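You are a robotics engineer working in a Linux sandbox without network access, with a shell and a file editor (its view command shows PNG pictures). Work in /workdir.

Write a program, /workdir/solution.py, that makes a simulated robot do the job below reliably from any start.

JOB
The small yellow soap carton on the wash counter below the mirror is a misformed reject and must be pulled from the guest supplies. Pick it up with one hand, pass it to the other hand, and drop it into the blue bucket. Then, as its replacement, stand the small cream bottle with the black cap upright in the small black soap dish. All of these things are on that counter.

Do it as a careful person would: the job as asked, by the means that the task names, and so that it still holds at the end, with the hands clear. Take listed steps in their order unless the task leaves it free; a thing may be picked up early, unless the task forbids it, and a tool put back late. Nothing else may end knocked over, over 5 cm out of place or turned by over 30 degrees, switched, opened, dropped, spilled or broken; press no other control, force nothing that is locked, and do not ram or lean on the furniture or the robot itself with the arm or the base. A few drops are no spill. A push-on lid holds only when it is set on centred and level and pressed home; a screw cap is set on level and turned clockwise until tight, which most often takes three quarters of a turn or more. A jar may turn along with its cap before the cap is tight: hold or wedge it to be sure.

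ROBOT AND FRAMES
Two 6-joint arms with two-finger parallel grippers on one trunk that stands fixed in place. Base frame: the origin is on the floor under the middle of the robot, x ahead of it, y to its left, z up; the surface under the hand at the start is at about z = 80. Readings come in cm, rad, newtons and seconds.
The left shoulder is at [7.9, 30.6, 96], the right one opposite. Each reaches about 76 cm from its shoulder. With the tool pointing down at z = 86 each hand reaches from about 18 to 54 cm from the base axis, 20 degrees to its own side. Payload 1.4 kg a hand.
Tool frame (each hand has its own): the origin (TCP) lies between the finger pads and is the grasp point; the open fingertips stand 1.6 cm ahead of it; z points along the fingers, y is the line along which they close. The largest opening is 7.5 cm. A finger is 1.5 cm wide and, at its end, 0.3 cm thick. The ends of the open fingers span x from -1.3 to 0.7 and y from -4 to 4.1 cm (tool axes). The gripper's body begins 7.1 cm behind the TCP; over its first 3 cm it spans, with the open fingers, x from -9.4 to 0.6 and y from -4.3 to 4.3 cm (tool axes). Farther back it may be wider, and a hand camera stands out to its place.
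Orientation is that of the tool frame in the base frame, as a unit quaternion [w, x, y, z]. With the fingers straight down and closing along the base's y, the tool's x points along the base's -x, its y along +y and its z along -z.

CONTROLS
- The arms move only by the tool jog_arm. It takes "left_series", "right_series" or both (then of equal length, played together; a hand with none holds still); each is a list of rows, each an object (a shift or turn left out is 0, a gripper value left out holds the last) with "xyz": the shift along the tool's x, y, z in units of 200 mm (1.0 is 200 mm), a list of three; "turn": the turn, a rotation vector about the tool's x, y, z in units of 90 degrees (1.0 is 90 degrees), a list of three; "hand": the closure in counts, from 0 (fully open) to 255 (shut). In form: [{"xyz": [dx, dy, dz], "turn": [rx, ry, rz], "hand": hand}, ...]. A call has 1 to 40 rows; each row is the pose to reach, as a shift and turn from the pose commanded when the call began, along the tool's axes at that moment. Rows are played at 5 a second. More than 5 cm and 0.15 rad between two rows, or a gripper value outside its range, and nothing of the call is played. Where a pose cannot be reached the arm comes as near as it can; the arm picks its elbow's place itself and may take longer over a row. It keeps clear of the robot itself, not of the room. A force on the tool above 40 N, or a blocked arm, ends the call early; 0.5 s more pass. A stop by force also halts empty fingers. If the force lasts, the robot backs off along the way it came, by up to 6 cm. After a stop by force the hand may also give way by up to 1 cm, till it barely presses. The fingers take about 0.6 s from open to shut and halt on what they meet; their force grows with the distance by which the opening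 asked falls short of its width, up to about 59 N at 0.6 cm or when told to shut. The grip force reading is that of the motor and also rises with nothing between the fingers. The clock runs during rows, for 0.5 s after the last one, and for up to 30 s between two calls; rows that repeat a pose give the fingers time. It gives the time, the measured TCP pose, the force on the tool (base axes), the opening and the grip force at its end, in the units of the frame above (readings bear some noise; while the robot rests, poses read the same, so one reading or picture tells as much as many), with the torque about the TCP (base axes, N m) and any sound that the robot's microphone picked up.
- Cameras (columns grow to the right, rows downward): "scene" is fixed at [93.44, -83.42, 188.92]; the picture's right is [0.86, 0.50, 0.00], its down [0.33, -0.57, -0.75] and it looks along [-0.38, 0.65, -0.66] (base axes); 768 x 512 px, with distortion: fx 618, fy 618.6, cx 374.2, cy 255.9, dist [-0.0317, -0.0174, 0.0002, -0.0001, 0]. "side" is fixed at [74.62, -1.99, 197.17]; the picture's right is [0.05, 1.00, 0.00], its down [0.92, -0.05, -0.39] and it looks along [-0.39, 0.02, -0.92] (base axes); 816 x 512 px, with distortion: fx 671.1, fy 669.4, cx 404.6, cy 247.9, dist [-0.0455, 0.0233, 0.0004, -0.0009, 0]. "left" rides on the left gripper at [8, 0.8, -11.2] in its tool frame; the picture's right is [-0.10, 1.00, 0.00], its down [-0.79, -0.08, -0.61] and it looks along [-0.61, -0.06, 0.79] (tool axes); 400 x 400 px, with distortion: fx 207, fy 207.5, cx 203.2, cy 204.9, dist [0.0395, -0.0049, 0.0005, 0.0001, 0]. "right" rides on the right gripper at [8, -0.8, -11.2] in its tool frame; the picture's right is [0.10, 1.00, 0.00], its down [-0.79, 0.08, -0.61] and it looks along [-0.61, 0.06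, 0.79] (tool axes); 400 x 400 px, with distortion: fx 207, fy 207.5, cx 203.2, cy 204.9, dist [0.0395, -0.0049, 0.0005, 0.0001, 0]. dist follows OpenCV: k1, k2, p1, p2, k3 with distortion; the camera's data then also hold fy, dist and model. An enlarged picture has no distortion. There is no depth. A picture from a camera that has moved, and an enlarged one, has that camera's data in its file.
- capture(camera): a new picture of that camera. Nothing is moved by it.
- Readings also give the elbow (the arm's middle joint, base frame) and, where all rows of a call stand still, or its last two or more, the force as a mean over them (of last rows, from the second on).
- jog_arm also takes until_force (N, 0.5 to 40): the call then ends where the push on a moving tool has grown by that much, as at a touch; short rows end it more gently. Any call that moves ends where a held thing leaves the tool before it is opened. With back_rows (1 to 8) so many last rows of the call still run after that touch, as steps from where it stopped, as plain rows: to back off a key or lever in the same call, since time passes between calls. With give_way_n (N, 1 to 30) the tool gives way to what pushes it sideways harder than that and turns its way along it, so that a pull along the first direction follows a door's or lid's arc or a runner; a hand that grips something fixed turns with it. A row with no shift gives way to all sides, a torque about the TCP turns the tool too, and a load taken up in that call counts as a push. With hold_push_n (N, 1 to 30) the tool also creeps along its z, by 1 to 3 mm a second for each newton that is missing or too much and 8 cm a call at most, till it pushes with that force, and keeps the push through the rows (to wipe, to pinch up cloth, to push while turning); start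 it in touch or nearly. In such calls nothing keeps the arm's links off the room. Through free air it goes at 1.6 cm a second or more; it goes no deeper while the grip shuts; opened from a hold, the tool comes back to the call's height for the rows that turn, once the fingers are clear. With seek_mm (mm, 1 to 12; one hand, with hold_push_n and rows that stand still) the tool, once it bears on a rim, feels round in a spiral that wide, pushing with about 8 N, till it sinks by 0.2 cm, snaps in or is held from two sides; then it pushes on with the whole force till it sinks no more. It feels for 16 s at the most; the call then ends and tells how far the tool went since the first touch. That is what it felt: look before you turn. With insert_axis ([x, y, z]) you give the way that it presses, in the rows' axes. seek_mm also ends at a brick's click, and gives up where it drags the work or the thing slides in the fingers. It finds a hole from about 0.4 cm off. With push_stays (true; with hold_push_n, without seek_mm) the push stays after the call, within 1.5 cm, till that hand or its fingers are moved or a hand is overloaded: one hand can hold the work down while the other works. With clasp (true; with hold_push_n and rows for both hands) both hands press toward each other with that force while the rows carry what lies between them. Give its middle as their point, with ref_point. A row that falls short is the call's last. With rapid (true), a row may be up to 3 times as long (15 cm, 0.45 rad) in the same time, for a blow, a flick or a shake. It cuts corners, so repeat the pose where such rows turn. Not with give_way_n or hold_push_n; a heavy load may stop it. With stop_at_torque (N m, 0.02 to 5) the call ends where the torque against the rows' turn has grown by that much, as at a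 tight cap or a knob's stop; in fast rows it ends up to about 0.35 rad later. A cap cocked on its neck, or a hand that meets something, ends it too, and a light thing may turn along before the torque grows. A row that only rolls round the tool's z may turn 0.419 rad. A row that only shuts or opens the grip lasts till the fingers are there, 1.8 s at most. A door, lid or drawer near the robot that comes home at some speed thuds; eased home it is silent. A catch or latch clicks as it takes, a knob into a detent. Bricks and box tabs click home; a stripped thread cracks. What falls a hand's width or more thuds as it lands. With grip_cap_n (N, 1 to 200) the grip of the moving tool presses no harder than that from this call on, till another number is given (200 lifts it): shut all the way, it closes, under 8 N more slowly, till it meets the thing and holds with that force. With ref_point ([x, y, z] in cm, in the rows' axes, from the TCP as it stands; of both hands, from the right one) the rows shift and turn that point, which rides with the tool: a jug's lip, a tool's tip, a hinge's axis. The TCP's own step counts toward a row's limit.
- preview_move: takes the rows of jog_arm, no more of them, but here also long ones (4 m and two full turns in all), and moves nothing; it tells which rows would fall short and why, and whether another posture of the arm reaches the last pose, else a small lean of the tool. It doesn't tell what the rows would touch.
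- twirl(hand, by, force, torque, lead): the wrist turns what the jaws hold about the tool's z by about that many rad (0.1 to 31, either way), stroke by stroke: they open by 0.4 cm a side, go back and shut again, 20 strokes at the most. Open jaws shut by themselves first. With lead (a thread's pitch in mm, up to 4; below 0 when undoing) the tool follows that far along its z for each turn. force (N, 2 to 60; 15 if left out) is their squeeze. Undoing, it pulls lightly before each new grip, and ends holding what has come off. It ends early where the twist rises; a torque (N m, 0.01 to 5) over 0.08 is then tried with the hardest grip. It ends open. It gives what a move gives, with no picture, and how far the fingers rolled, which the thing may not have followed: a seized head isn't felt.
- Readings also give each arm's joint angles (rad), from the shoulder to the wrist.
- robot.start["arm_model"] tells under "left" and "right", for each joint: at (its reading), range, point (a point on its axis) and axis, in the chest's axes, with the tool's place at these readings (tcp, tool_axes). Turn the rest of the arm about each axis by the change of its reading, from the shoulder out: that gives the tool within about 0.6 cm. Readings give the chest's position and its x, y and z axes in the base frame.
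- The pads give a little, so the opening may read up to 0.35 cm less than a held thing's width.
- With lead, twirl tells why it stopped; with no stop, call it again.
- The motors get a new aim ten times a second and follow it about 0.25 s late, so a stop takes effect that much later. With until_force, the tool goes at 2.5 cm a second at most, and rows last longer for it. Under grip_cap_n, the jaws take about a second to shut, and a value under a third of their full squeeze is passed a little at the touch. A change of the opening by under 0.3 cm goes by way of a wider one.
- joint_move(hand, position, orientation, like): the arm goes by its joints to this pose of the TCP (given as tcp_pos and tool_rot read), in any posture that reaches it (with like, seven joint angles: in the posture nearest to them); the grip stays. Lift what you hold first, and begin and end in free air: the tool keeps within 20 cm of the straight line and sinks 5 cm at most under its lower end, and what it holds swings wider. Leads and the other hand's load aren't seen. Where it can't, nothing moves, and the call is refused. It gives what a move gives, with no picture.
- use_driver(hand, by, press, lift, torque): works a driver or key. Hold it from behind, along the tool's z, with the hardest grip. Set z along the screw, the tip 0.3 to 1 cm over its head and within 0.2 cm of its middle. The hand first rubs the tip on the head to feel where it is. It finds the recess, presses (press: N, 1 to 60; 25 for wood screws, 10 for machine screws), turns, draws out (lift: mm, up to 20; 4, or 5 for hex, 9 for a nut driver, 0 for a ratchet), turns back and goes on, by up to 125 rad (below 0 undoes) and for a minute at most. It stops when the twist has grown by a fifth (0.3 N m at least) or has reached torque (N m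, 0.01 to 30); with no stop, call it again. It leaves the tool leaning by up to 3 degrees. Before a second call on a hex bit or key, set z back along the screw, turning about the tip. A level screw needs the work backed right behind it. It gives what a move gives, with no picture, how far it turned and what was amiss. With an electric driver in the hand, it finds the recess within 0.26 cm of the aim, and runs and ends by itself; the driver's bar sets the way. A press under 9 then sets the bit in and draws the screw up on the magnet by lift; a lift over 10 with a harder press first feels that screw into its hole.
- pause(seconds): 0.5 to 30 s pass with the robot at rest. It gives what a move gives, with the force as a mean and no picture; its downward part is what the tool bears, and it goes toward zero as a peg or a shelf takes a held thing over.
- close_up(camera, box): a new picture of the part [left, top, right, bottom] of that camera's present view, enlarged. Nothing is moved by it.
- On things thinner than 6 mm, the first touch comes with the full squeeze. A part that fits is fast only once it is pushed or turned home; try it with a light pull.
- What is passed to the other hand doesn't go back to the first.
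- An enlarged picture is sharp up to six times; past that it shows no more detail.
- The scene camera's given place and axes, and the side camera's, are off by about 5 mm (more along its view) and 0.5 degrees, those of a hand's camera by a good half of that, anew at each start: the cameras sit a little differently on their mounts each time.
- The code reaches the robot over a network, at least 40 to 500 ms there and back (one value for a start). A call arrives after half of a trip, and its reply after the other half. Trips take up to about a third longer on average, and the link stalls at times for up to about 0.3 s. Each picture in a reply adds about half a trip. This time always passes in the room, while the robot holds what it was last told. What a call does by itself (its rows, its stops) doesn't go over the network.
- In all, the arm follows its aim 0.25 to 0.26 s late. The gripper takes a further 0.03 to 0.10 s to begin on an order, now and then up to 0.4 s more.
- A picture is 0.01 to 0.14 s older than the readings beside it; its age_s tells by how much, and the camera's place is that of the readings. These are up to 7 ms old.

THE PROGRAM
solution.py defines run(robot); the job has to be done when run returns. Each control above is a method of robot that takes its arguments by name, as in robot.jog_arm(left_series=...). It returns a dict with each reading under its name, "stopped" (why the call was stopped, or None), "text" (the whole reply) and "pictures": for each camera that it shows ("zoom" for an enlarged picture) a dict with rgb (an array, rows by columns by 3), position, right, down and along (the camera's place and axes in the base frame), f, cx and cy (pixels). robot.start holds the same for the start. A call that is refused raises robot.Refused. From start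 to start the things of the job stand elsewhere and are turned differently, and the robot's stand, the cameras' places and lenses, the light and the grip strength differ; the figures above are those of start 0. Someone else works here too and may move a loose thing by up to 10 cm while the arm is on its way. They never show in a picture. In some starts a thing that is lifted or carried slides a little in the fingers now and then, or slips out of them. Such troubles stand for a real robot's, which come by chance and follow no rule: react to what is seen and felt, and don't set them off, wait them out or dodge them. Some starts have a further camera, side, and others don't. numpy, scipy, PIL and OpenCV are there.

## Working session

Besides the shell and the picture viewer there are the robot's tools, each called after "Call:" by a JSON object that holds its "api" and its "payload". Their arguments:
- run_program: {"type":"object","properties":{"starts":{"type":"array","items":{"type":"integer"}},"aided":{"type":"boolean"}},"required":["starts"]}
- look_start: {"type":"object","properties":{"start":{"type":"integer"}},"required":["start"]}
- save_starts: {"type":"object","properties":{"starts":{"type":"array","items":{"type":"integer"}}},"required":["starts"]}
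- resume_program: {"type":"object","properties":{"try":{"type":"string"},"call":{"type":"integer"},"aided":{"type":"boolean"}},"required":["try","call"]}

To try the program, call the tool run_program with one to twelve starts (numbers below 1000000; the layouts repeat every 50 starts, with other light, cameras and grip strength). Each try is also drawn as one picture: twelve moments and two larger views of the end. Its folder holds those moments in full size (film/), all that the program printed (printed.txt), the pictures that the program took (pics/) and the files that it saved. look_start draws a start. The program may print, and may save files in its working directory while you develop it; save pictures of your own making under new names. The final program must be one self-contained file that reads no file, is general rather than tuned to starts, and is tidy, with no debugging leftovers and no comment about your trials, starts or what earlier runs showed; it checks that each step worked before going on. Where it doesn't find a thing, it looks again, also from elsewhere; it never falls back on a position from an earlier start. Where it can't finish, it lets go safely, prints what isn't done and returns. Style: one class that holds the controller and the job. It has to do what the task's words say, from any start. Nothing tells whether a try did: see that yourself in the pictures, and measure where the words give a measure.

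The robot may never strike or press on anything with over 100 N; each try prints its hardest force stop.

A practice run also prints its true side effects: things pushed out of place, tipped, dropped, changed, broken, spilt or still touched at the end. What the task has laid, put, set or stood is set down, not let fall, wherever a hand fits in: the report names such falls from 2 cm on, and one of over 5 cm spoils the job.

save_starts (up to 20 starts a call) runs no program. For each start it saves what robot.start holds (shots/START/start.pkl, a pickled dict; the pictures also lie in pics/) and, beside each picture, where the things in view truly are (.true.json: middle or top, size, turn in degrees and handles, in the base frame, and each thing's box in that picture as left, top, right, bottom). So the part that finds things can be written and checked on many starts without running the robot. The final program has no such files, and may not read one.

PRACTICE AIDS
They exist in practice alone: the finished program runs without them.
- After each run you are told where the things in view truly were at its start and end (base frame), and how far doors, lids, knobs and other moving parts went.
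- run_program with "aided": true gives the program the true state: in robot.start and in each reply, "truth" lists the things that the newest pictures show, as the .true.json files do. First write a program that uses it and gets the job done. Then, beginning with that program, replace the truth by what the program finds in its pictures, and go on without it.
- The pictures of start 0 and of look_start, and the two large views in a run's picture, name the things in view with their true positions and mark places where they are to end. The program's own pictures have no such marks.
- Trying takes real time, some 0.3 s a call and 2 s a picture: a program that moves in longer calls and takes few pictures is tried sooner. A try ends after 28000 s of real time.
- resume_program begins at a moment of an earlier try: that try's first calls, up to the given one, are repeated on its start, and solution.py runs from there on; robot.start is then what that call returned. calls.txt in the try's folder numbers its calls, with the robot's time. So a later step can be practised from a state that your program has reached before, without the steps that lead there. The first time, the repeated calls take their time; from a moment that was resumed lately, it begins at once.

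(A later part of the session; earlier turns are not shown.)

```bash
cd /workdir; sed -n 1,420p core.py
```

```text
"""Hand the reject soap carton over into the bucket, then stand the bottle in the soap dish.

Lengths are in cm and angles in rad. A pose is a pair (position, rotation matrix) in the base frame.
"""
import cv2
import numpy as np
from scipy.spatial.transform import Rotation

COUNTER = 80.0
WORK_AREA = np.array([[32.0, -50.0], [78.0, 38.0]])
UP = np.array([0.0, 0.0, 1.0])
SIGN = {"left": 1.0, "right": -1.0}
OTHER = {"left": "right", "right": "left"}

# The arm: yaw, shoulder, elbow, wrist pitch, wrist yaw, roll.
LIMITS = np.array([[-2.5, 2.5], [-1.53, 2.05], [-9.0, 3.05], [-1.53, 1.53], [-1.53, 1.53], [-2.05, 2.05]])
UPPER_ARM, FOREARM, FOREARM_BEND, WRIST_LINK = 26.4, 25.23, 0.2403, 7.4
WRIST_TO_TCP = np.array([4.4, 0.0, 16.62])
PLAY = np.array([0.003, 0.009, 0.005, 0.007, 0.004, 0.006])   # by how much friction holds each joint back
CAMERA_RAY = np.array([-0.58, 0.0, 0.81])                     # from a hand's camera to its fingertips
OPEN = 7.5
GRIP_FORCE = 25.0
TAKING_GAP = 4.6
PARK = {"left": ([24.0, 42.0, 106.0], 0.0, 0.45), "right": ([32.0, -32.0, 106.0], 0.35, 0.45)}
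MEETING = np.array([51.0, -11.0, 89.0])   # low over a part of the counter that both hands reach
LOOKOUTS = [([42.0, -18.0, 104.0], 0.6, 0.45), ([28.0, -45.0, 104.0], 0.2, 0.45), ([50.0, -28.0, 104.0], 1.2, 0.5)]

# The things, each about its own middle.
CARTON = np.array([6.0, 4.2, 1.7])
DRUMS = {"bottle": (1.55, 1.55, 4.65), "dish": (5.4, 5.4, 0.8), "bucket": (10.3, 15.0, 13.3)}
DISH_FLOOR = 0.5
UPRIGHT = 2                                            # which of a thing's axes is vertical as it usually rests
FALLEN = {"carton": [1, 0], "bottle": [0]}             # and which may be after a fall

# Planes of a prepared picture.
LIGHT, WARM, GREEN, YELLOW, BLUE, DARK, BLACK, COOL, GROUND, DEPTH = range(10)


def turn(axis, angle):
    """Rotation matrices about a named axis."""
    angle = np.asarray(angle, float)
    i = "xyz".index(axis)
    j, k = (i + 1) % 3, (i + 2) % 3
    R = np.zeros(angle.shape + (3, 3))
    R[..., i, i] = 1.0
    R[..., j, j] = R[..., k, k] = np.cos(angle)
    R[..., k, j] = np.sin(angle)
    R[..., j, k] = -R[..., k, j]
    return R


def exp(vector):
    return Rotation.from_rotvec(vector).as_matrix()


def log(R):
    return Rotation.from_matrix(R).as_rotvec()


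def back(R):
    return np.swapaxes(R, -1, -2)


def rotate(R, v):
    return (R @ np.asarray(v, float)[..., None])[..., 0]


def compose(a, b):
    return a[0] + rotate(a[1], b[0]), a[1] @ b[1]


def invert(a):
    return -rotate(back(a[1]), a[0]), back(a[1])


def shifted(pose, by):
    return pose[0] + by, pose[1]


def apart(a, b):
    """The distance and the angle between two poses."""
    return np.linalg.norm(a[0] - b[0]), np.linalg.norm(log(a[1].T @ b[1]))


def grid(*axes):
    return [g.ravel() for g in np.meshgrid(*axes, indexing="ij")]


def ramp(x, low, high):
    return np.clip((x - low) / (high - low), 0.0, 1.0)


def eased(count):
    """Steps from 0 to 1 that begin and end gently."""
    t = np.linspace(0.0, 1.0, count)
    return t * t * (3 - 2 * t)


def tool_frame(heading, pitch, roll=0.0):
    """The tool leaning by pitch from straight down toward a heading."""
    return turn("z", heading) @ turn("y", np.pi - np.asarray(pitch)) @ turn("z", roll)


def bearing(v):
    return np.arctan2(v[..., 1], v[..., 0])


def standing(name, pose):
    return (name == "bottle") & (pose[1][..., 2, 2] > 0.7)


def way_off(tool, behind):
    """The way from a grip into free air: backward from a standing bottle, else upward."""
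    ahead = turn("z", bearing(tool[1][..., 2]))[..., 0]
    return np.where(np.asarray(behind)[..., None], 2.5 * UP - 8.0 * ahead, 6.5 * UP)


def shoulder(side):
    return np.array([6.0, 30.0 * SIGN[side], 96.0])


def forward(side, q):
    """The tool pose at joint angles q, and the shoulder, elbow and wrist on the way to it."""
    yaw = turn("z", q[..., 0])
    link = yaw @ turn("y", q[..., 1:4].sum(-1))
    root = shoulder(side) + 2.0 * yaw[..., 0]
    elbow = root + UPPER_ARM * (yaw @ turn("y", q[..., 1]))[..., 2]
    wrist = elbow + FOREARM * (yaw @ turn("y", q[..., 1] + q[..., 2] - FOREARM_BEND))[..., 2]
    R = link @ turn("x", q[..., 4]) @ turn("z", q[..., 5])
    return (wrist + WRIST_LINK * link[..., 2] + R @ WRIST_TO_TCP, R), (root, elbow, wrist, link)


def inverse(side, pose):
    """Joint angles for tool poses; they lie outside the limits where a pose is out of reach."""
    w = pose[0] - pose[1] @ WRIST_TO_TCP - shoulder(side)
    yaw = bearing(w)
    M = turn("z", -yaw) @ pose[1]
    pitch = np.arctan2(M[..., 0, 2], M[..., 2, 2]) % (2 * np.pi)
    r = np.hypot(w[..., 0], w[..., 1]) - 2.0 - WRIST_LINK * np.sin(pitch)
    z = w[..., 2] - WRIST_LINK * np.cos(pitch)
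    cosine = (r * r + z * z - UPPER_ARM ** 2 - FOREARM ** 2) / (2 * UPPER_ARM * FOREARM)
    bend = np.arccos(np.clip(cosine, -1, 1))
    lift = np.arctan2(r, z) - np.arctan2(FOREARM * np.sin(bend), UPPER_ARM + FOREARM * np.cos(bend))
    elbow = bend + FOREARM_BEND - np.sqrt(2 * np.maximum(cosine - 1, 0.0))
    wrist = -np.arcsin(np.clip(M[..., 1, 2], -1, 1)), np.arctan2(M[..., 1, 0], M[..., 1, 1])
    return np.stack([yaw, lift, elbow, pitch - lift - elbow, *wrist], -1)


def slack(q):
    """How far an arm is from its joints' limits and from full stretch, as a length."""
    bend = q[..., 2] - FOREARM_BEND
    return np.minimum(30.0 * np.minimum(q - LIMITS[:, 0], LIMITS[:, 1] - q).min(-1) - 1.2, 13.0 * bend * np.abs(bend) - 0.6)


def hand_balls(gap):
    """Balls (x, y, z, radius) that fill the gripper and its camera, in the tool frame."""
    balls = []
    for z, r, rear, count in ((1.3, 0.3, -0.8, 3), (0.7, 0.36, -1.3, 3), (0.0, 0.45, -1.9, 3), (-0.8, 0.58, -2.6, 3),
                              (-1.9, 0.75, -3.5, 3), (-3.4, 1.05, -4.9, 3), (-5.6, 1.55, -9.7, 5)):
        balls += [(x, s * (gap / 2 + r - 0.1), z, r) for x in np.linspace(0.6 - r, rear + r, count) for s in (-1, 1)]
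    balls += [(x, y, -8.0, 1.8) for x in (-1.0, -4.4, -7.8) for y in (-2.8, 0.0, 2.8)]
    balls += [(-4.4, 0.0, z, 3.3) for z in (-10.5, -13.5, -16.6)] + [(-8.2, 0.0, -10.0, 1.9)]
    balls += [(x, 0.0, -12.0, 1.1) for x in (0.0, 2.0, 4.0, 6.0)] + [(8.6, 0.0, -12.0, 2.0)]
    return np.array(balls)


def arm_balls(side, q, hand):
    """Middles and radii of balls that fill an arm whose hand is made of the given balls."""
    (p, R), (root, elbow, wrist, link) = forward(side, q)
    head = np.array([[-5.6, 0.0, 7.4], [-2.5, 0.0, 3.0], [0.0, 0.0, 0.0]])
    parts = [p[..., None, :] + hand[:, :3] @ back(R), wrist[..., None, :] + head @ back(link)]
    for a, b, steps in ((wrist, elbow, (0.2, 0.4, 0.6, 0.8, 1.0)), (elbow, root, (0.25, 0.5))):
        parts.append(a[..., None, :] + np.array(steps)[:, None] * (b - a)[..., None, :])
    return np.concatenate(parts, -2), np.r_[hand[:, 3], 4.0, 3.8, 4.2, [4.6] * 5, 4.2, 4.2]


def thing_balls(name, pose):
    """Balls that fill the carton or the bottle."""
    if name == "carton":
        local = np.array([[x, y, 0.0, 1.0] for x in (-2.2, -0.7, 0.7, 2.2) for y in (-1.3, 0.0, 1.3)])
    else:
        local = np.array([[0.0, 0.0, z, 1.7] for z in np.linspace(-3.3, 3.3, 7)])
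    return np.c_[pose[0] + local[:, :3] @ pose[1].T, local[:, 3]]


def between(a, b):
    """The least gap between two sets of balls, each given as middles and radii."""
    square = np.square(a[0]).sum(-1)[..., None] + np.square(b[0]).sum(-1)[..., None, :] - 2.0 * a[0] @ back(b[0])
    return (np.sqrt(np.maximum(square, 0.0)) - a[1][:, None] - b[1]).min((-1, -2))


def outside(excess):
    return np.linalg.norm(np.maximum(excess, 0.0), axis=-1) + np.minimum(excess.max(-1), 0.0)


def distance(points, name, pose):
    """Signed distance of points from a thing."""
    local = (points - pose[0]) @ pose[1]
    if name == "carton":
        return outside(np.abs(local) - CARTON / 2)
    foot, top, half = DRUMS[name]
    radius = foot + (top - foot) * ramp(local[..., 2], -half, half)
    return outside(np.stack([np.hypot(local[..., 0], local[..., 1]) - radius, np.abs(local[..., 2]) - half], -1))


def drum(foot, top, z0, z1, n=20):
    a = np.arange(n) * 2 * np.pi / n
    return np.concatenate([np.c_[r * np.cos(a), r * np.sin(a), np.full(n, z)] for r, z in ((foot, z0), (top, z1))])


def finger_tip(sign):
    y = OPEN / 2
    return np.array([[x, sign * (y + t), z] for z, front, rear, thick in ((1.12, 0.47, -0.58, 0.3), (-1.98, 0.52, -3.23, 1.2))
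                     for x in (front, rear) for t in (0.0, thick)])


# Convex parts of each thing: corners, the plane that is higher inside than outside (None: any edge), and weight.
PARTS = {
    "carton": [(np.array(grid(*[(-0.5, 0.5)] * 3)).T * CARTON, YELLOW, 1.0)],
    "dish": [(drum(4.5, 5.35, -0.8, 0.7, 32), DARK, 0.55), (drum(5.35, 5.35, 0.55, 0.75, 32), None, 0.45)],
    "bucket": [(drum(9.3, 13.4, -13.3, 13.1, 32), BLUE, 1.0)],
    "bottle": [(drum(1.17, 1.17, 3.2, 4.62), BLACK, 0.48), (drum(1.55, 1.55, -3.52, 1.03), None, 0.27),
               (drum(1.5, 1.55, -4.55, 1.03), None, 0.17), (drum(1.35, 1.35, -4.4, -3.55), COOL, 0.08)],
    "bottle from above": [(drum(1.4, 1.2, 1.0, 4.65), DARK, 0.6), (drum(1.48, 1.48, -4.55, 1.1), None, 0.3),
                          (drum(1.4, 1.4, -4.5, -3.5), COOL, 0.1)],
    "fingers": [(finger_tip(1), None, 0.5), (finger_tip(-1), None, 0.5)],
}
BAND = {"carton": 0.55, "bottle": 0.45, "dish": 0.6, "bucket": 1.5, "fingers": 0.25}
FOOTPRINT = {"carton": 5.0, "bottle": 3.5, "dish": 7.0}
SURE = {"carton": 0.43, "bottle": 0.3, "dish": 0.35, "bucket": 0.35, "fingers": 0.3}
PLAIN = {"carton": 0.75, "bottle": 0.5, "dish": 0.6, "bucket": 0.7}


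def project(view, points):
    """Column, row and depth of points in a picture."""
    d = (points - view["position"]) @ view["axes"]
    depth = np.maximum(d[..., 2:], 0.5)
    return np.concatenate([view["centre"] + view["f"] * d[..., :2] / depth, depth], -1)


def sample(view, at):
    return cv2.remap(view["planes"], at[..., :2].astype(np.float32), None, cv2.INTER_LINEAR)


def outline(corners, count, directions):
    """Evenly spaced points on the hull of projected corners, and the outward normals there."""
    a = np.arange(directions) * 2 * np.pi / directions
    farthest = (corners[..., :2] @ np.array([np.cos(a), np.sin(a)])).argmax(1)
    hull = np.take_along_axis(corners, farthest[..., None], 1)
    edge = np.roll(hull, -1, 1) - hull
    length = np.linalg.norm(edge[..., :2], axis=-1) + 1e-6
    end = length.cumsum(1)
    at = end[:, -1:] * (np.arange(count) + 0.5) / count
    i = np.arange(len(corners))[:, None], (end[:, None, :] < at[..., None]).sum(-1)
    along = edge[i] / length[i][..., None]
    return hull[i] + along * (at - end[i] + length[i])[..., None], along[..., [1, 0, 2]] * [1, -1, 0]


def parts(view, name, R):
    """The parts by which a thing that is turned so is known in a picture."""
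    steep = name == "bottle" and R[2, 2] > 0.7 and view["position"][2] > COUNTER + 22.0
    return PARTS["bottle from above" if steep else name]


def match(view, name, poses, band, fine=True):
    """How well a picture shows a thing's outline at each of the poses, from 0 to 1."""
    total = 0.0
    for corners, plane, weight in parts(view, name, poses[1][0]):
        at, normal = outline(project(view, poses[0][:, None] + corners @ back(poses[1])), *((48, 64) if fine else (20, 16)))
        step = normal * np.maximum(band * view["f"] / at[..., 2:], 1.2)
        inner, outer = sample(view, at - step), sample(view, at + step)
        seen = np.minimum(inner[..., DEPTH], outer[..., DEPTH]) > at[..., 2] * (name != "fingers")
        if plane is None:
            rise = np.linalg.norm((inner - outer)[..., :3] * (3.0, 7.0, 12.0), axis=-1) ** 2
            rise = rise / (1.0 + rise)
        else:
            rise = inner[..., plane] - outer[..., plane]
        rise, half = rise * seen, seen.shape[1] // 2
        paired = np.minimum(rise, np.roll(rise, half, 1)).sum(1) / ((seen & np.roll(seen, half, 1)).sum(1) + 1.0)
        share = seen.mean(1) / (0.7 * seen.mean(1) + 0.3)
        total = total + weight * share * (0.5 * rise.sum(1) / (seen.sum(1) + 1.0) + 0.5 * paired)
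    return total


def grounded(view, name, places):
    """How surely there is counter around each of the places, from 0 to 1."""
    if name not in FOOTPRINT:
        return np.ones(len(places))
    ring = drum(FOOTPRINT[name], FOOTPRINT[name] + 1.5, COUNTER, COUNTER, 10)
    at = project(view, places[:, None] * [1, 1, 0] + ring)
    around = sample(view, at)
    seen = around[..., DEPTH] > at[..., 2]
    return ramp((around[..., GROUND] * seen).sum(1) / (seen.sum(1) + 1.0), 0.15, 0.5)


def colours(rgb):
    """Lightness, warmth and greenness, on a scale on which shade changes only the first."""
    r, g, b = np.moveaxis(np.log(cv2.GaussianBlur(rgb.astype(np.float32), (0, 0), 0.9) + 10.0), -1, 0)
    return np.dstack([(r + g + b) / 3, r - b, g - 0.7 * r - 0.3 * b])


def counter_tone(view, colour):
    """The counter's own colour in a picture, and whether enough of the counter is in view to tell."""
    v, u = grid(np.arange(0, colour.shape[0], 6), np.arange(0, colour.shape[1], 6))
    rays = np.c_[(np.c_[u, v] - view["centre"]) / view["f"], np.ones(len(u))] @ view["axes"].T
    hits = view["position"] + rays * ((COUNTER - view["position"][2]) / np.minimum(rays[:, 2:], -1e-6))
    on_counter = (np.abs(hits[:, 0] - 60.0) < 18.0) & (np.abs(hits[:, 1]) < 52.0)
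    enough = on_counter.sum() > 300
    samples = colour[v, u][on_counter | ~enough]
    samples = samples[samples[:, LIGHT] >= np.percentile(samples[:, LIGHT], 25)]
    return np.median(samples[samples[:, WARM] >= np.percentile(samples[:, WARM], 50)], 0), enough


def cues(colour):
    """The planes by which the things are told from the counter, from colours relative to the counter's."""
    light, warm, green = np.moveaxis(colour, -1, 0)
    blue = ramp(-warm, 0.5, 0.75)
    not_red = ramp(green, -0.1, -0.05)
    yellow = ramp(green, 0.02, 0.07) * ramp(warm, -0.35, -0.2) * ramp(light, -1.1, -0.8)
    dark = ramp(-light - 2.0 * warm, 0.4, 1.2) * (1.0 - blue) * not_red
    black = ramp(-light, 0.45, 1.35) * (1.0 - blue)
    cool = ramp(2.0 * green - warm, 0.08, 0.35) * (1.0 - blue) * ramp(-light, -0.2, 0.1)
    ground = ramp(warm, -0.28, -0.14) * ramp(light, -1.0, -0.7) * not_red
    return [light, warm, green, yellow, blue, dark, black, cool, ground]


def counter_edge(view):
    """How far ahead the counter begins."""
    steps = np.arange(26.0, 56.0, 0.5)
    x, y = grid(steps, np.arange(-46.0, 0.0, 2.0))
    at = project(view, np.c_[x, y, 0 * x + COUNTER]).reshape(len(steps), -1, 3)
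    there = sample(view, at)
    seen = there[..., DEPTH] > at[..., 2]
    ground = (there[..., GROUND] * seen).sum(1) / (seen.sum(1) + 1e-6)
    return steps[np.convolve(ground, np.repeat([1.0, -1.0], 8), "valid").argmax() + 6]


def rests(name, up):
    """The height and the orientations in which a thing rests on the counter with that axis of it vertical."""
    face = (turn("y", np.pi / 2), turn("x", np.pi / 2), np.eye(3))[up]
    if name == "carton":
        return COUNTER + CARTON[up] / 2, turn("z", np.arange(8) * np.pi / 8) @ face
    return COUNTER + DRUMS[name][up], turn("z", np.arange(1 if up == UPRIGHT else 20) * np.pi / 10) @ face


def vertical(pose):
    return np.abs(pose[1][2]).argmax()


def scan(view, name, area, up):
    """The few poses on the counter at which a thing's outline matches best; a low hand misjudges their height."""
    height, turns = rests(name, up)
    low = view["position"][2] < COUNTER + 20.0
    heights = height + (np.arange(-1.4, 3.6, 0.7) if low else np.zeros(1))
    x, y, z, k = grid(*(np.arange(*ends, 1.3 * BAND[name]) for ends in area.T), heights, np.arange(len(turns)))
    P, R = np.c_[x, y, z], turns[k]
    corners, plane, _ = parts(view, name, R[0])[0]
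    likely = np.pad(cv2.dilate(view["planes"][..., plane], np.ones((9, 9))) > 0.3, 1)
    u, v = np.clip(project(view, P + R @ corners.mean(0))[:, :2] + 1, 0, np.array(likely.shape[::-1]) - 1).astype(int).T
    P, R = P[likely[v, u]], R[likely[v, u]]
    score = np.zeros(len(P))
    for i in range(0, len(P), 5000):
        part = slice(i, i + 5000)
        score[part] = match(view, name, (P[part], R[part]), BAND[name], False) * grounded(view, name, P[part])
    found = []
    while len(found) < 3 and len(P) and score.max() > 0.08:
        i = score.argmax()
        found.append((P[i], R[i]))
        score[np.linalg.norm(P[:, :2] - P[i, :2], axis=1) < 7 * BAND[name]] = 0.0
    return found


def consensus(matches):
    """The pose on which the matches of several pictures agree best, and how strongly they support it."""
    best = 0.0, None
    for score, _, pose in (result for found in matches for result in found):
        near = [[(s, other[0]) for s, _, other in found if apart(pose, other)[0] < 3.0 and vertical(pose) == vertical(other)]
                for found in matches]
        scores, places = zip(*(some[0] for some in near if some))
        weights = np.maximum(np.array(scores) - 0.2, 1e-6)
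        support = score + 0.6 * (weights.sum() - weights.max())
        if support > best[0]:
            best = support, (np.r_[np.average(places, 0, weights)[:2], pose[0][2]], pose[1])
    return best


def nearest_twin(pose, model):
    """Of the poses in which the carton looks the same, the one nearest to the model."""
    twins = [pose[1] * signs for signs in ((1, 1, 1), (1, -1, -1), (-1, 1, -1), (-1, -1, 1))]
    return pose[0], max(twins, key=lambda R: np.trace(R.T @ model[1]))


class Job:
    """The controller of both arms, and the job that they do. A step that fails raises RuntimeError."""

    def __init__(self, robot):
        self.robot = robot
        self.rng = np.random.default_rng(0)
        self.cameras = robot.start["pictures"]
        self.fixed = [camera for camera in self.cameras if camera not in SIGN]
        self.pose, self.gap = {}, {}
        self.mount = {side: np.zeros(3) for side in SIGN}   # where each hand camera truly sits, from its given place
        self.tone = {}                                      # by camera: the counter's colour
        self.things = {}                                    # poses of the things on the counter
        self.held = {}                                      # by hand: a thing's name and its pose in the tool frame
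        self.width = {}                                     # by hand: the opening at which it holds that thing
        self.lost = set()                                   # things that are not where they were
        self.edge = WORK_AREA[0, 0]                         # where the counter begins
        self.drag = {side: np.zeros(6) for side in SIGN}    # by how much each joint's command leads it
        self.way_out = {}                                   # by hand: the place to back off to from close work
        self.heard = ""
        self.ready = self.passed = self.discarded = self.placed = False
        self.read(robot.start)

    def read(self, reply):
        for side in SIGN:
            w, x, y, z = reply[side + "_tool_rot"]
            self.pose[side] = np.array(reply[side + "_tcp_pos"]), Rotation.from_quat([x, y, z, w]).as_matrix()
            self.gap[side] = reply[side + "_gripper_width"]
        self.heard += str(reply.get("heard", ""))
```

```bash
cd /workdir; sed -n 420,800p core.py
```

```text
        self.heard += str(reply.get("heard", ""))

    # ---- seeing ----

    def lens(self, camera, picture):
        position = np.array(picture["position"])
        if camera in SIGN:
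            position = position + self.pose[camera][1] @ self.mount[camera]
        return {"camera": camera, "position": position, "f": picture["f"], "centre": np.array([picture["cx"], picture["cy"]]),
                "axes": np.array([picture["right"], picture["down"], picture["along"]]).T}

    def picture(self, camera):
        """An undistorted picture: a hand camera's whole view, or the work area from a fixed camera."""
        height, width = self.cameras[camera]["rgb"].shape[:2]
        box = [0, 0, width, height]
        if camera in self.fixed:
            corners = np.array(grid(WORK_AREA[:, 0], WORK_AREA[:, 1], (COUNTER, COUNTER + 15.0))).T
            at = project(self.lens(camera, self.cameras[camera]), corners)
            box = np.clip(np.r_[at.min(0)[:2], at.max(0)[:2]], 0, [width, height] * 2).astype(int).tolist()
        return self.robot.close_up(camera=camera, box=box)["pictures"]["zoom"]

    def view(self, camera, picture, sought, astray=0.0):
        """A picture prepared for matching, with the depth of whatever may hide the thing sought.

        The other arm is taken to be astray by so much from where it is read.
        """
        view = self.lens(camera, picture)
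        colour = colours(picture["rgb"])
        tone, enough = counter_tone(view, colour)
        if camera not in self.tone or enough and tone[WARM] > self.tone[camera][WARM] - 0.08:
            self.tone[camera] = tone
        planes = cues(colour - self.tone[camera])
        if camera in SIGN:
            planes[YELLOW] = cv2.morphologyEx(planes[YELLOW], cv2.MORPH_CLOSE, np.ones((15, 5)))
        balls = []
        for side in SIGN:
            hand = self.hand(side, self.gap[side], [sought])
            if side == camera:
                balls.append(np.c_[self.pose[side][0] + hand[:, :3] @ self.pose[side][1].T, hand[:, 3] + 0.1])
            else:
                middles, radii = arm_balls(side, inverse(side, self.pose[side]), hand)
                balls.append(np.c_[middles + astray, radii + (0.3 if camera in SIGN else 1.0)])
        if camera in SIGN and sought != "bottle" and "bottle" in self.things:
            balls.append(thing_balls("bottle", self.things["bottle"]))
        balls = np.concatenate(balls)
        at = project(view, balls[:, :3])
        depth = np.full(colour.shape[:2], 1000.0, np.float32)
        for i in np.argsort(-at[:, 2]):
            if at[i, 2] > balls[i, 3] + 0.5:
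                cv2.circle(depth, at[i, :2].round().astype(int).tolist(), round(view["f"] * balls[i, 3] / at[i, 2]), at[i, 2], -1)
        if sought != "bucket" and "bucket" in self.things and camera in self.fixed:
            middle = self.things["bucket"][0]
            hull = cv2.convexHull(project(view, middle + drum(9.5, 15.0, -13.3, 13.3))[:, :2].astype(np.int32))
            hidden = cv2.fillConvexPoly(np.zeros(depth.shape, np.uint8), hull, 1) > 0
            depth[hidden] = np.minimum(depth[hidden], project(view, middle + 6.0 * UP)[2])
        view["planes"] = np.dstack(planes + [depth]).astype(np.float32)
        return view

    def fit(self, view, name, pose, spread, prior, axes=np.eye(3), pivot=None, rounds=12):
        """Refine a pose by shifts along the axes and turns about them; returns its match and the pose.

        Turns about the first two axes swing the thing round the pivot, as a leaning hand's camera would show it,
        so the pose is returned twice: as it is seen, and without that swing.
        """
        pivot = pose[0] if pivot is None else pivot

        def poses(x):
            swing = exp(x[:, 3:] * [1, 1, 0] @ axes.T)
            spin = exp(x[:, 3:] * [0, 0, 1] @ axes.T)
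            return pivot + rotate(swing, pose[0] + x[:, :3] @ axes.T - pivot), swing @ spin @ pose[1]

        mean, cov = np.zeros(6), np.diag(np.square(spread))
        for i in range(rounds):
            x = self.rng.multivariate_normal(mean, cov, 20 * rounds)
            band = BAND[name] * max(0.82 ** i, 0.25)
            merit = 60.0 * match(view, name, poses(x), band) - 0.5 * np.square(x / np.array(prior)).sum(1)
            best = x[np.argsort(-merit)[:3 * rounds]]
            cov = 0.2 * cov + 0.9 * (best - mean).T @ (best - mean) / len(best)
            mean = best.mean(0)
        P, R = poses(np.array([mean, mean * [1, 1, 1, 0, 0, 1]]))
        return match(view, name, (P[:1], R[:1]), 0.7 * BAND[name])[0], (P[0], R[0]), (P[1], R[1])

    def refine(self, view, name, pose):
        """Fit a thing that rests on the counter near a pose."""
        band, spin = BAND[name], 0.15 * (name == "carton" or pose[1][2, 2] < 0.7)
        if view["camera"] in SIGN:
            p, R = self.pose[view["camera"]]
            score, seen, level = self.fit(view, name, pose, [band, band, 0.4, 0.025, 0.04, spin], [3.0, 3.0, 0.5, 0.025, 0.06, 1.0],
                                          turn("z", bearing(R[:, 1])), p)
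        else:
            score, seen, level = self.fit(view, name, pose, [1.5 * band, 1.5 * band, 0, 0, 0, spin], [9.0] * 6, rounds=6)
        return score, seen, level

    def detect(self, view, name, reach):
        """Matches of a thing on the counter, as fit gives them, best first.

        A thing whose place is known is sought within reach of it, and any other all over the counter.
        """
        area = np.array([[self.edge - 1.0, WORK_AREA[0, 1]], [self.edge + 34.0, WORK_AREA[1, 1]]])
        found, ups, last = [], [UPRIGHT], self.things.get(name)
        if name in self.lost:
            ups += FALLEN.get(name, [])
        elif last:
            found = [self.refine(view, name, last)]
            ups = [vertical(last)] * bool(found[0][0] < PLAIN[name])
            area = np.clip(last[0][:2] + np.array([[-reach], [reach]]), *area)
        for pose in [pose for up in ups for pose in scan(view, name, area, up)]:
            score, seen, level = self.refine(view, name, pose)
            doubt = 0.03 + 0.005 * max(apart(last, level)[0] - 12.0, 0.0) if last else 0.0
            found.append((score * grounded(view, name, seen[0][None])[0] - doubt, seen, level))
        return sorted(found, key=lambda result: -result[0])

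    def survey(self, names=("bucket", "dish", "bottle", "carton"), hands=()):
        """Bring the places of the things on the counter up to date; returns the names of those seen."""
        pictures = {camera: self.picture(camera) for camera in [*self.fixed, *hands]}
        away = [name for name, _ in self.held.values()] + ["carton"] * self.discarded
        seen = set()
        for name in [name for name in names if name not in away]:
            support, pose = consensus([self.detect(self.view(camera, picture, name), name, 13.0)
                                       for camera, picture in pictures.items()])
            if support < SURE[name]:
                continue
            if name in self.things and name not in self.lost:
                if apart(pose, self.things[name])[0] < 3.0:
                    pose = self.things[name]
                elif support < SURE[name] + 0.12:
                    continue
            self.things[name] = pose
            self.lost.discard(name)
            seen.add(name)
        return seen

    def find(self, name):
        """Whether a thing is on the counter, looking also from elsewhere if need be."""
        if name not in self.lost and name in self.survey():
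            return True
        self.lost.add(name)
        if "left" not in self.held and self.ready:
            self.park("left")
        for position, heading, pitch in [PARK["right"]] + LOOKOUTS:
            pose = np.array(position), tool_frame(heading, pitch)
            if self.room("right", inverse("right", pose)) > 3.0:
                self.travel("right", pose)
                if self.survey([name], ["right"]):
                    return True
        return False

    def require(self, name):
        if not self.find(name):
            raise LookupError(f"the {name} is nowhere to be seen")

    def sight(self, side, name, reach=4.5):
        """A thing on the counter as a hand's camera sees it; moving to that pose cancels the arm's own errors."""
        old = self.things[name]
        self.lost.discard(name)
        score, seen, level = self.detect(self.view(side, self.picture(side), name), name, reach)[0]
        if score < SURE[name]:
            self.lost.add(name)
            raise RuntimeError(f"the {side} hand does not see the {name} where it was")
        if name == "carton":
            seen, level = nearest_twin(seen, old), nearest_twin(level, old)
        self.things[name] = level
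        return seen

    def track(self, side, picture, name, pose, scale=1.0):
        """The match and the pose of a thing in a hand's picture, close to a pose at which it was seen before."""
        other = OTHER[side]
        view = self.view(side, picture, name, pose[0] - self.carried(other)[0] if other in self.held else 0.0)
        spread = scale * np.repeat([0.4, 0.025], 3)
        return self.fit(view, name, pose, spread, 1.3 * spread)[:2]

    def inspect(self, side):
        """Measure how a thing lies in the hand: as it was gripped, unless it has clearly slid or swung.

        A bottle that points at the camera can't be measured.
        """
        name, grip = self.held[side]
        if name == "bottle" and abs(grip[1][:, 2] @ CAMERA_RAY) > 0.65:
            return
        view = self.view(side, self.picture(side), name)
        tool, best = self.pose[side], SURE[name] - 0.08
        axes = tool[1] @ turn("y", np.arctan2(grip[1][0, 2], grip[1][2, 2]))
        for slide, swing, enough in ((0.25, 0.04, PLAIN[name] + 0.1), (1.2, 0.04, SURE[name]), (1.0, 0.25, 0.0)):
            spread = np.array([slide if name == "carton" else 0.2, 0.15, slide, 0.03, swing, 0.03])
            score, seen, _ = self.fit(view, name, compose(tool, grip), spread, 1.25 * spread, axes, tool[0])
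            if score > best + 0.08:
                best, self.held[side] = score, (name, compose(invert(tool), seen))
            if best > enough:
                break

    def calibrate(self, side, earlier):
        """Find where a hand's camera sits from its open fingers, which stay dark while the background changes."""
        picture = self.picture(side)
        self.view(side, picture, "fingers")
        tone = self.tone[side]
        view = self.view(side, dict(picture, rgb=np.maximum(picture["rgb"], earlier["rgb"])), "fingers")
        self.tone[side] = tone
        p, R = self.pose[side]
        score, seen, _ = self.fit(view, "fingers", (p, R), [0.4, 0.4, 0.4, 0, 0, 0], [1.0] * 6, R)
        if score > SURE["fingers"]:
            self.mount[side] = (p - seen[0]) @ R

    # ---- planning ----

    def hand(self, side, gap, skip=()):
        """Balls that fill a hand and what it holds."""
        if side in self.held and self.held[side][0] not in skip:
            return np.r_[hand_balls(gap), thing_balls(*self.held[side])]
        return hand_balls(gap)

    def room(self, side, q, gap=None, skip=()):
        """How much room an arm has at joint angles q, in cm; nearness to a joint's limit counts as want of room."""
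        room = np.atleast_1d(slack(q))
        near = room > -3.0
        hand = self.hand(side, self.gap[side] if gap is None else gap, skip)
        middles, radii = arm_balls(side, np.atleast_2d(q)[near], hand)
        gaps = [outside(np.abs(middles - [2.0, 0.0, 88.0]) - [12.0, 40.0, 4.0]), 60.0 - middles[..., 1], 84.0 - middles[..., 0]]
        gaps += [distance(middles, name, pose) for name, pose in self.things.items() if name not in skip]
        height = middles[..., 2] - radii - COUNTER + 1.8 * (radii < 0.6) * ("counter" in skip)
        least = np.minimum(np.min(gaps, 0) - radii, np.minimum(2.0 * height + 1.0, height + 2.0)).min(-1)
        other = OTHER[side]
        if other not in skip:
            rival = arm_balls(other, inverse(other, self.pose[other]), self.hand(other, self.gap[other]))
            least = np.minimum(least, between((middles[:, ::2], radii[::2]), rival))
        room[near] = np.minimum(room[near], least)
        return room.reshape(q.shape[:-1])

    def search(self, merit, low, high, count=3000):
        """The point of a box at which a merit is highest, and that merit."""
        low, high = np.array(low, float), np.array(high, float)
        x = self.rng.uniform(low, high, (count, len(low)))
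        for i in range(6):
            top = x[np.argsort(-merit(x))[:25]]
            noise = self.rng.normal(size=(300, len(low))) * (high - low) * 0.08 * 0.7 ** i
            x = np.r_[top, np.clip(top.repeat(12, 0) + noise, low, high)]
        value = merit(x)
        return x[value.argmax()], value.max()

    def carton_grips(self):
        """Grips on the carton, near one end so that the other stays free, and how well each is liked."""
        p, R = self.things["carton"]
        up = vertical((p, R))
        ahead, sign, skew, pitch = grid([k for k in range(3) if k != up], (-1.0, 1.0), (-0.2, 0.0, 0.2), np.radians(np.arange(10, 56, 5)))
        u = R.T[ahead] * sign[:, None]
        wide = CARTON[3 - up - ahead] > 5.0
        behind = np.maximum(0.5 * CARTON[ahead] - 2.0, 0.0) + 0.25 * np.cos(pitch) + 0.9 * np.sin(pitch)
        height = np.maximum(1.6 * np.cos(pitch) + 0.6 * np.sin(pitch) + 0.2, CARTON[up] - 0.8) - CARTON[up] / 2
        tools = p - behind[:, None] * u + height[:, None] * UP, tool_frame(bearing(u) + skew / (1 + wide), pitch)
        return tools, -0.8 * wide - 1.5 * np.abs(pitch - 0.6) - 7.0 * np.abs(skew)

    def bottle_grips(self):
        """Grips on the bottle's body, and how well each is liked; one that lies is best gripped so that it can be stood up."""
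        p, R = self.things["bottle"]
        if standing("bottle", (p, R)):
            heading, pitch = grid(np.radians(np.arange(-60, 111, 5)), np.radians(np.arange(25, 66, 2.5)))
            return (p - 0.5 * UP - 0.2 * turn("z", heading)[..., 0], tool_frame(heading, pitch)), -2.0 * np.abs(pitch - 0.75)
        pitch, roll, skew, lean = grid(np.radians(np.arange(-48, 49, 4)), (0.0, np.pi), (-0.3, 0.0, 0.3), (-0.2, 0.0, 0.2))
        Q = turn("z", bearing(-R[:, 2]) + skew) @ turn("x", lean) @ tool_frame(0.0, pitch, roll)
        height = 1.6 * np.cos(pitch) + 0.6 * np.abs(np.sin(pitch)) + 2.2 * np.abs(lean) - 1.3
        liking = 2.5 * np.exp(-np.square((pitch - np.where(roll, 0.56, 0.77)) / 0.12)) - 6.0 * np.abs(skew) - 12.0 * np.abs(lean)
        return (p + 0.3 * R[:, 2] + np.maximum(height, 0.0)[:, None] * UP, Q), liking

    def opening(self, name):
        """How wide a hand opens for a thing: fully, but for a bottle that lies."""
        return 5.4 if name == "bottle" and name in self.things and not standing(name, self.things[name]) else OPEN

    def grip_room(self, side, name, tool, way, skip=()):
        joints = [inverse(side, shifted(tool, k * way)) for k in (0.0, 0.5, 1.0)]
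        return np.min([self.room(side, q, self.opening(name), (name, "counter", *skip)) for q in joints], 0)

    def best_grip(self, side, name, skip=()):
        """The tool pose by which to take a thing from the counter, the way off it, and the room that it has."""
        tools, liking = self.carton_grips() if name == "carton" else self.bottle_grips()
        ways = way_off(tools, standing(name, self.things[name])) * np.ones((len(liking), 1))
        room = self.grip_room(side, name, tools, ways, skip)
        i = (np.minimum(room, 3.7) + 3.0 * np.minimum(room, 1.0) + 0.1 * np.minimum(room, 6.0) + liking).argmax()
        return (tools[0][i], tools[1][i]), ways[i], room[i]

    def free_spot(self, side):
        """A pose in which to leave a held thing on the counter; a bottle stands, or else lies ready to be stood up."""
        name, grip = self.held[side]
        here = compose(self.pose[side], grip)[0]
        faces = np.r_[turn("x", np.arange(4) * np.pi / 2), turn("y", [np.pi / 2, -np.pi / 2])]
        half = CARTON / 2 if name == "carton" else np.array(DRUMS[name])

        def poses(x):
            R = turn("z", x[:, 2]) @ faces[x[:, 3].astype(int)]
            return np.c_[x[:, :2], COUNTER + np.abs(R[:, 2]) @ half], R

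        def merit(x):
            P, R = rest = poses(x)
            tool, stands = compose(rest, invert(grip)), standing(name, rest)
            room = np.minimum(self.grip_room(side, name, tool, way_off(tool, stands)), slack(inverse(side, shifted(tool, 3.0 * UP))))
            if name == "bottle":
                again = slack(inverse(side, (P + 6.5 * UP, tool_frame(bearing(-R[..., 2]), 0.77))))
                liking = np.where(stands, 5.0, 0.3 * np.minimum(again, 4.0) + 9.0 * R[:, 2, 2])
            else:
                liking = COUNTER - P[:, 2]
            space = np.min([distance(P, other, pose) for other, pose in self.things.items()], 0)
            value = np.minimum(room, 3.5) + 6.0 * np.minimum(room, 0.8) + 0.3 * np.minimum(space, 15.0) + 2.0 * np.minimum(space, 5.0)
            return value + liking - 0.05 * np.linalg.norm(P - here, axis=1)

        x, _ = self.search(merit, [self.edge + 8.0, -42.0, -np.pi, 0.0], [self.edge + 21.0, -2.0, np.pi, 5.99], 8000)
        P, R = poses(x[None])
        return P[0], R[0]

    def takes(self, giver):
        """Grips in the carton's frame by which the other hand can take it across its thickness, and their merits."""
        flip, angle, x, y = grid((-0.5, 0.5), np.arange(24) / 12, np.linspace(-2.1, 2.1, 7), np.linspace(-1.2, 1.2, 5))
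        P = np.c_[x, y, 0 * x]
        R = turn("z", np.pi * angle) @ turn("y", np.pi / 2) @ turn("z", np.pi * flip)
        p, Q = invert(self.held[giver][1])
        giving = np.r_[hand_balls(self.gap[giver]), hand_balls(OPEN)]
        taking = np.r_[hand_balls(TAKING_GAP), hand_balls(CARTON[2])]
        room = between((P[:, None] + taking[:, :3] @ back(R), taking[:, 3] - 0.06 * np.minimum(taking[:, 2], 0.0)),
                       (p + giving[:, :3] @ Q.T, giving[:, 3] - 0.06 * np.minimum(giving[:, 2], 0.0)))
        pad = np.array([[a, 0.0, b] for a, b in ((0.4, 1.5), (-0.6, 1.5), (0.4, 0.3), (-1.2, 0.3), (0.4, -0.9), (-1.6, -0.9))])
        cover = ramp((CARTON / 2 - np.abs(P[:, None] + pad @ back(R)))[..., :2].min(-1), -0.3, 0.3).mean(-1)
        merit = 3.0 * np.minimum(room, 1.0) + 3.0 * cover
        keep = [i + merit[i:i + 35].argmax() for i in range(0, len(merit), 35)]
        keep = [i for i in keep if room[i] > min(0.5, room.max() - 0.1)]
        return (P[keep], R[keep]), merit[keep] - merit.max()

    def meeting(self, giver):
        """Where the hands meet: the giver's pose, and the taker's grip in the carton's frame."""
        taker, grip = OTHER[giver], self.held[giver][1]
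        takes, quality = self.takes(giver)

        def poses(x):
            R = tool_frame(x[:, 3], x[:, 4], x[:, 5])
            give = x[:, :3] - R @ grip[0], R
            k = x[:, 6].astype(int)
            return give, compose(compose(give, grip), (takes[0][k], takes[1][k])), k

        def merit(x):
            give, take, k = poses(x)
            arms = [(giver, give), (taker, take), (giver, shifted(give, -6.0 * give[1][..., 2])),
                    (taker, shifted(take, -7.0 * take[1][..., 2] - 1.5 * UP))]
            joints = [inverse(side, pose) for side, pose in arms]
            room = np.min([slack(q) for q in joints], 0) - 2.5
            good = np.argsort(-room)[:400]
            room -= 20.0
            rooms = [self.room(side, q[good], skip=SIGN) for (side, _), q in zip(arms, joints)]
            limbs = [arm_balls(side, q[good], hand_balls(0.0)[-12:]) for (side, _), q in zip(arms[:2], joints)]
            room[good] = np.min(rooms + [between(*limbs), room[good] + 20.0], 0)
            value = np.minimum(room, 4.5) + quality[k] - np.abs(x[:, :3] - MEETING) @ [0.2, 0.14, 0.2]
            for name in ("bottle", "dish"):
                if name in self.things:
                    value -= 0.25 * np.maximum(10.0 - np.linalg.norm(x[:, :2] - self.things[name][0][:2], axis=1), 0.0)
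            return value

        x, value = self.search(merit, [47.0, -24.0, 86.0, -0.3, 0.3, -2.0, 0.0], [60.0, 8.0, 124.0, 2.2, 2.0, 2.0, len(quality) - 0.01], 40000)
        give, _, k = poses(x[None])
        if value < -6.0:
            raise RuntimeError("the hands cannot meet")
        return (give[0][0], give[1][0]), (takes[0][k[0]], takes[1][k[0]])

    # ---- moving ----

    def jog(self, side, rows, **options):
        """One call of the arm; checks that it ran to its end and that nothing held was lost."""
        try:
            reply = self.robot.jog_arm(**{side + "_series": rows}, **options)
        except self.robot.Refused as refusal:
            raise RuntimeError(f"the {side} arm refused to move: {refusal}") from refusal
        self.read(reply)
        if reply["stopped"]:
            self.drag[side] = np.zeros(6)
            self.read(self.robot.pause(seconds=1.5))
        for hand, (name, _) in list(self.held.items()):
            if self.gap[hand] < self.width[hand] - 0.45:
                self.way_out[hand] = self.pose[hand][0] + way_off(self.pose[hand], name == "bottle")
                self.lose(hand)
                raise RuntimeError(f"the {name} slipped out of the {hand} hand")
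        if reply["stopped"]:
            raise RuntimeError(f"the {side} arm was stopped: {reply['stopped']}")

    def lose(self, side):
        """Note that a thing has left a hand; unless the other hand holds it, it is somewhere below."""
        name, grip = self.held.pop(side)
        if OTHER[side] not in self.held:
```

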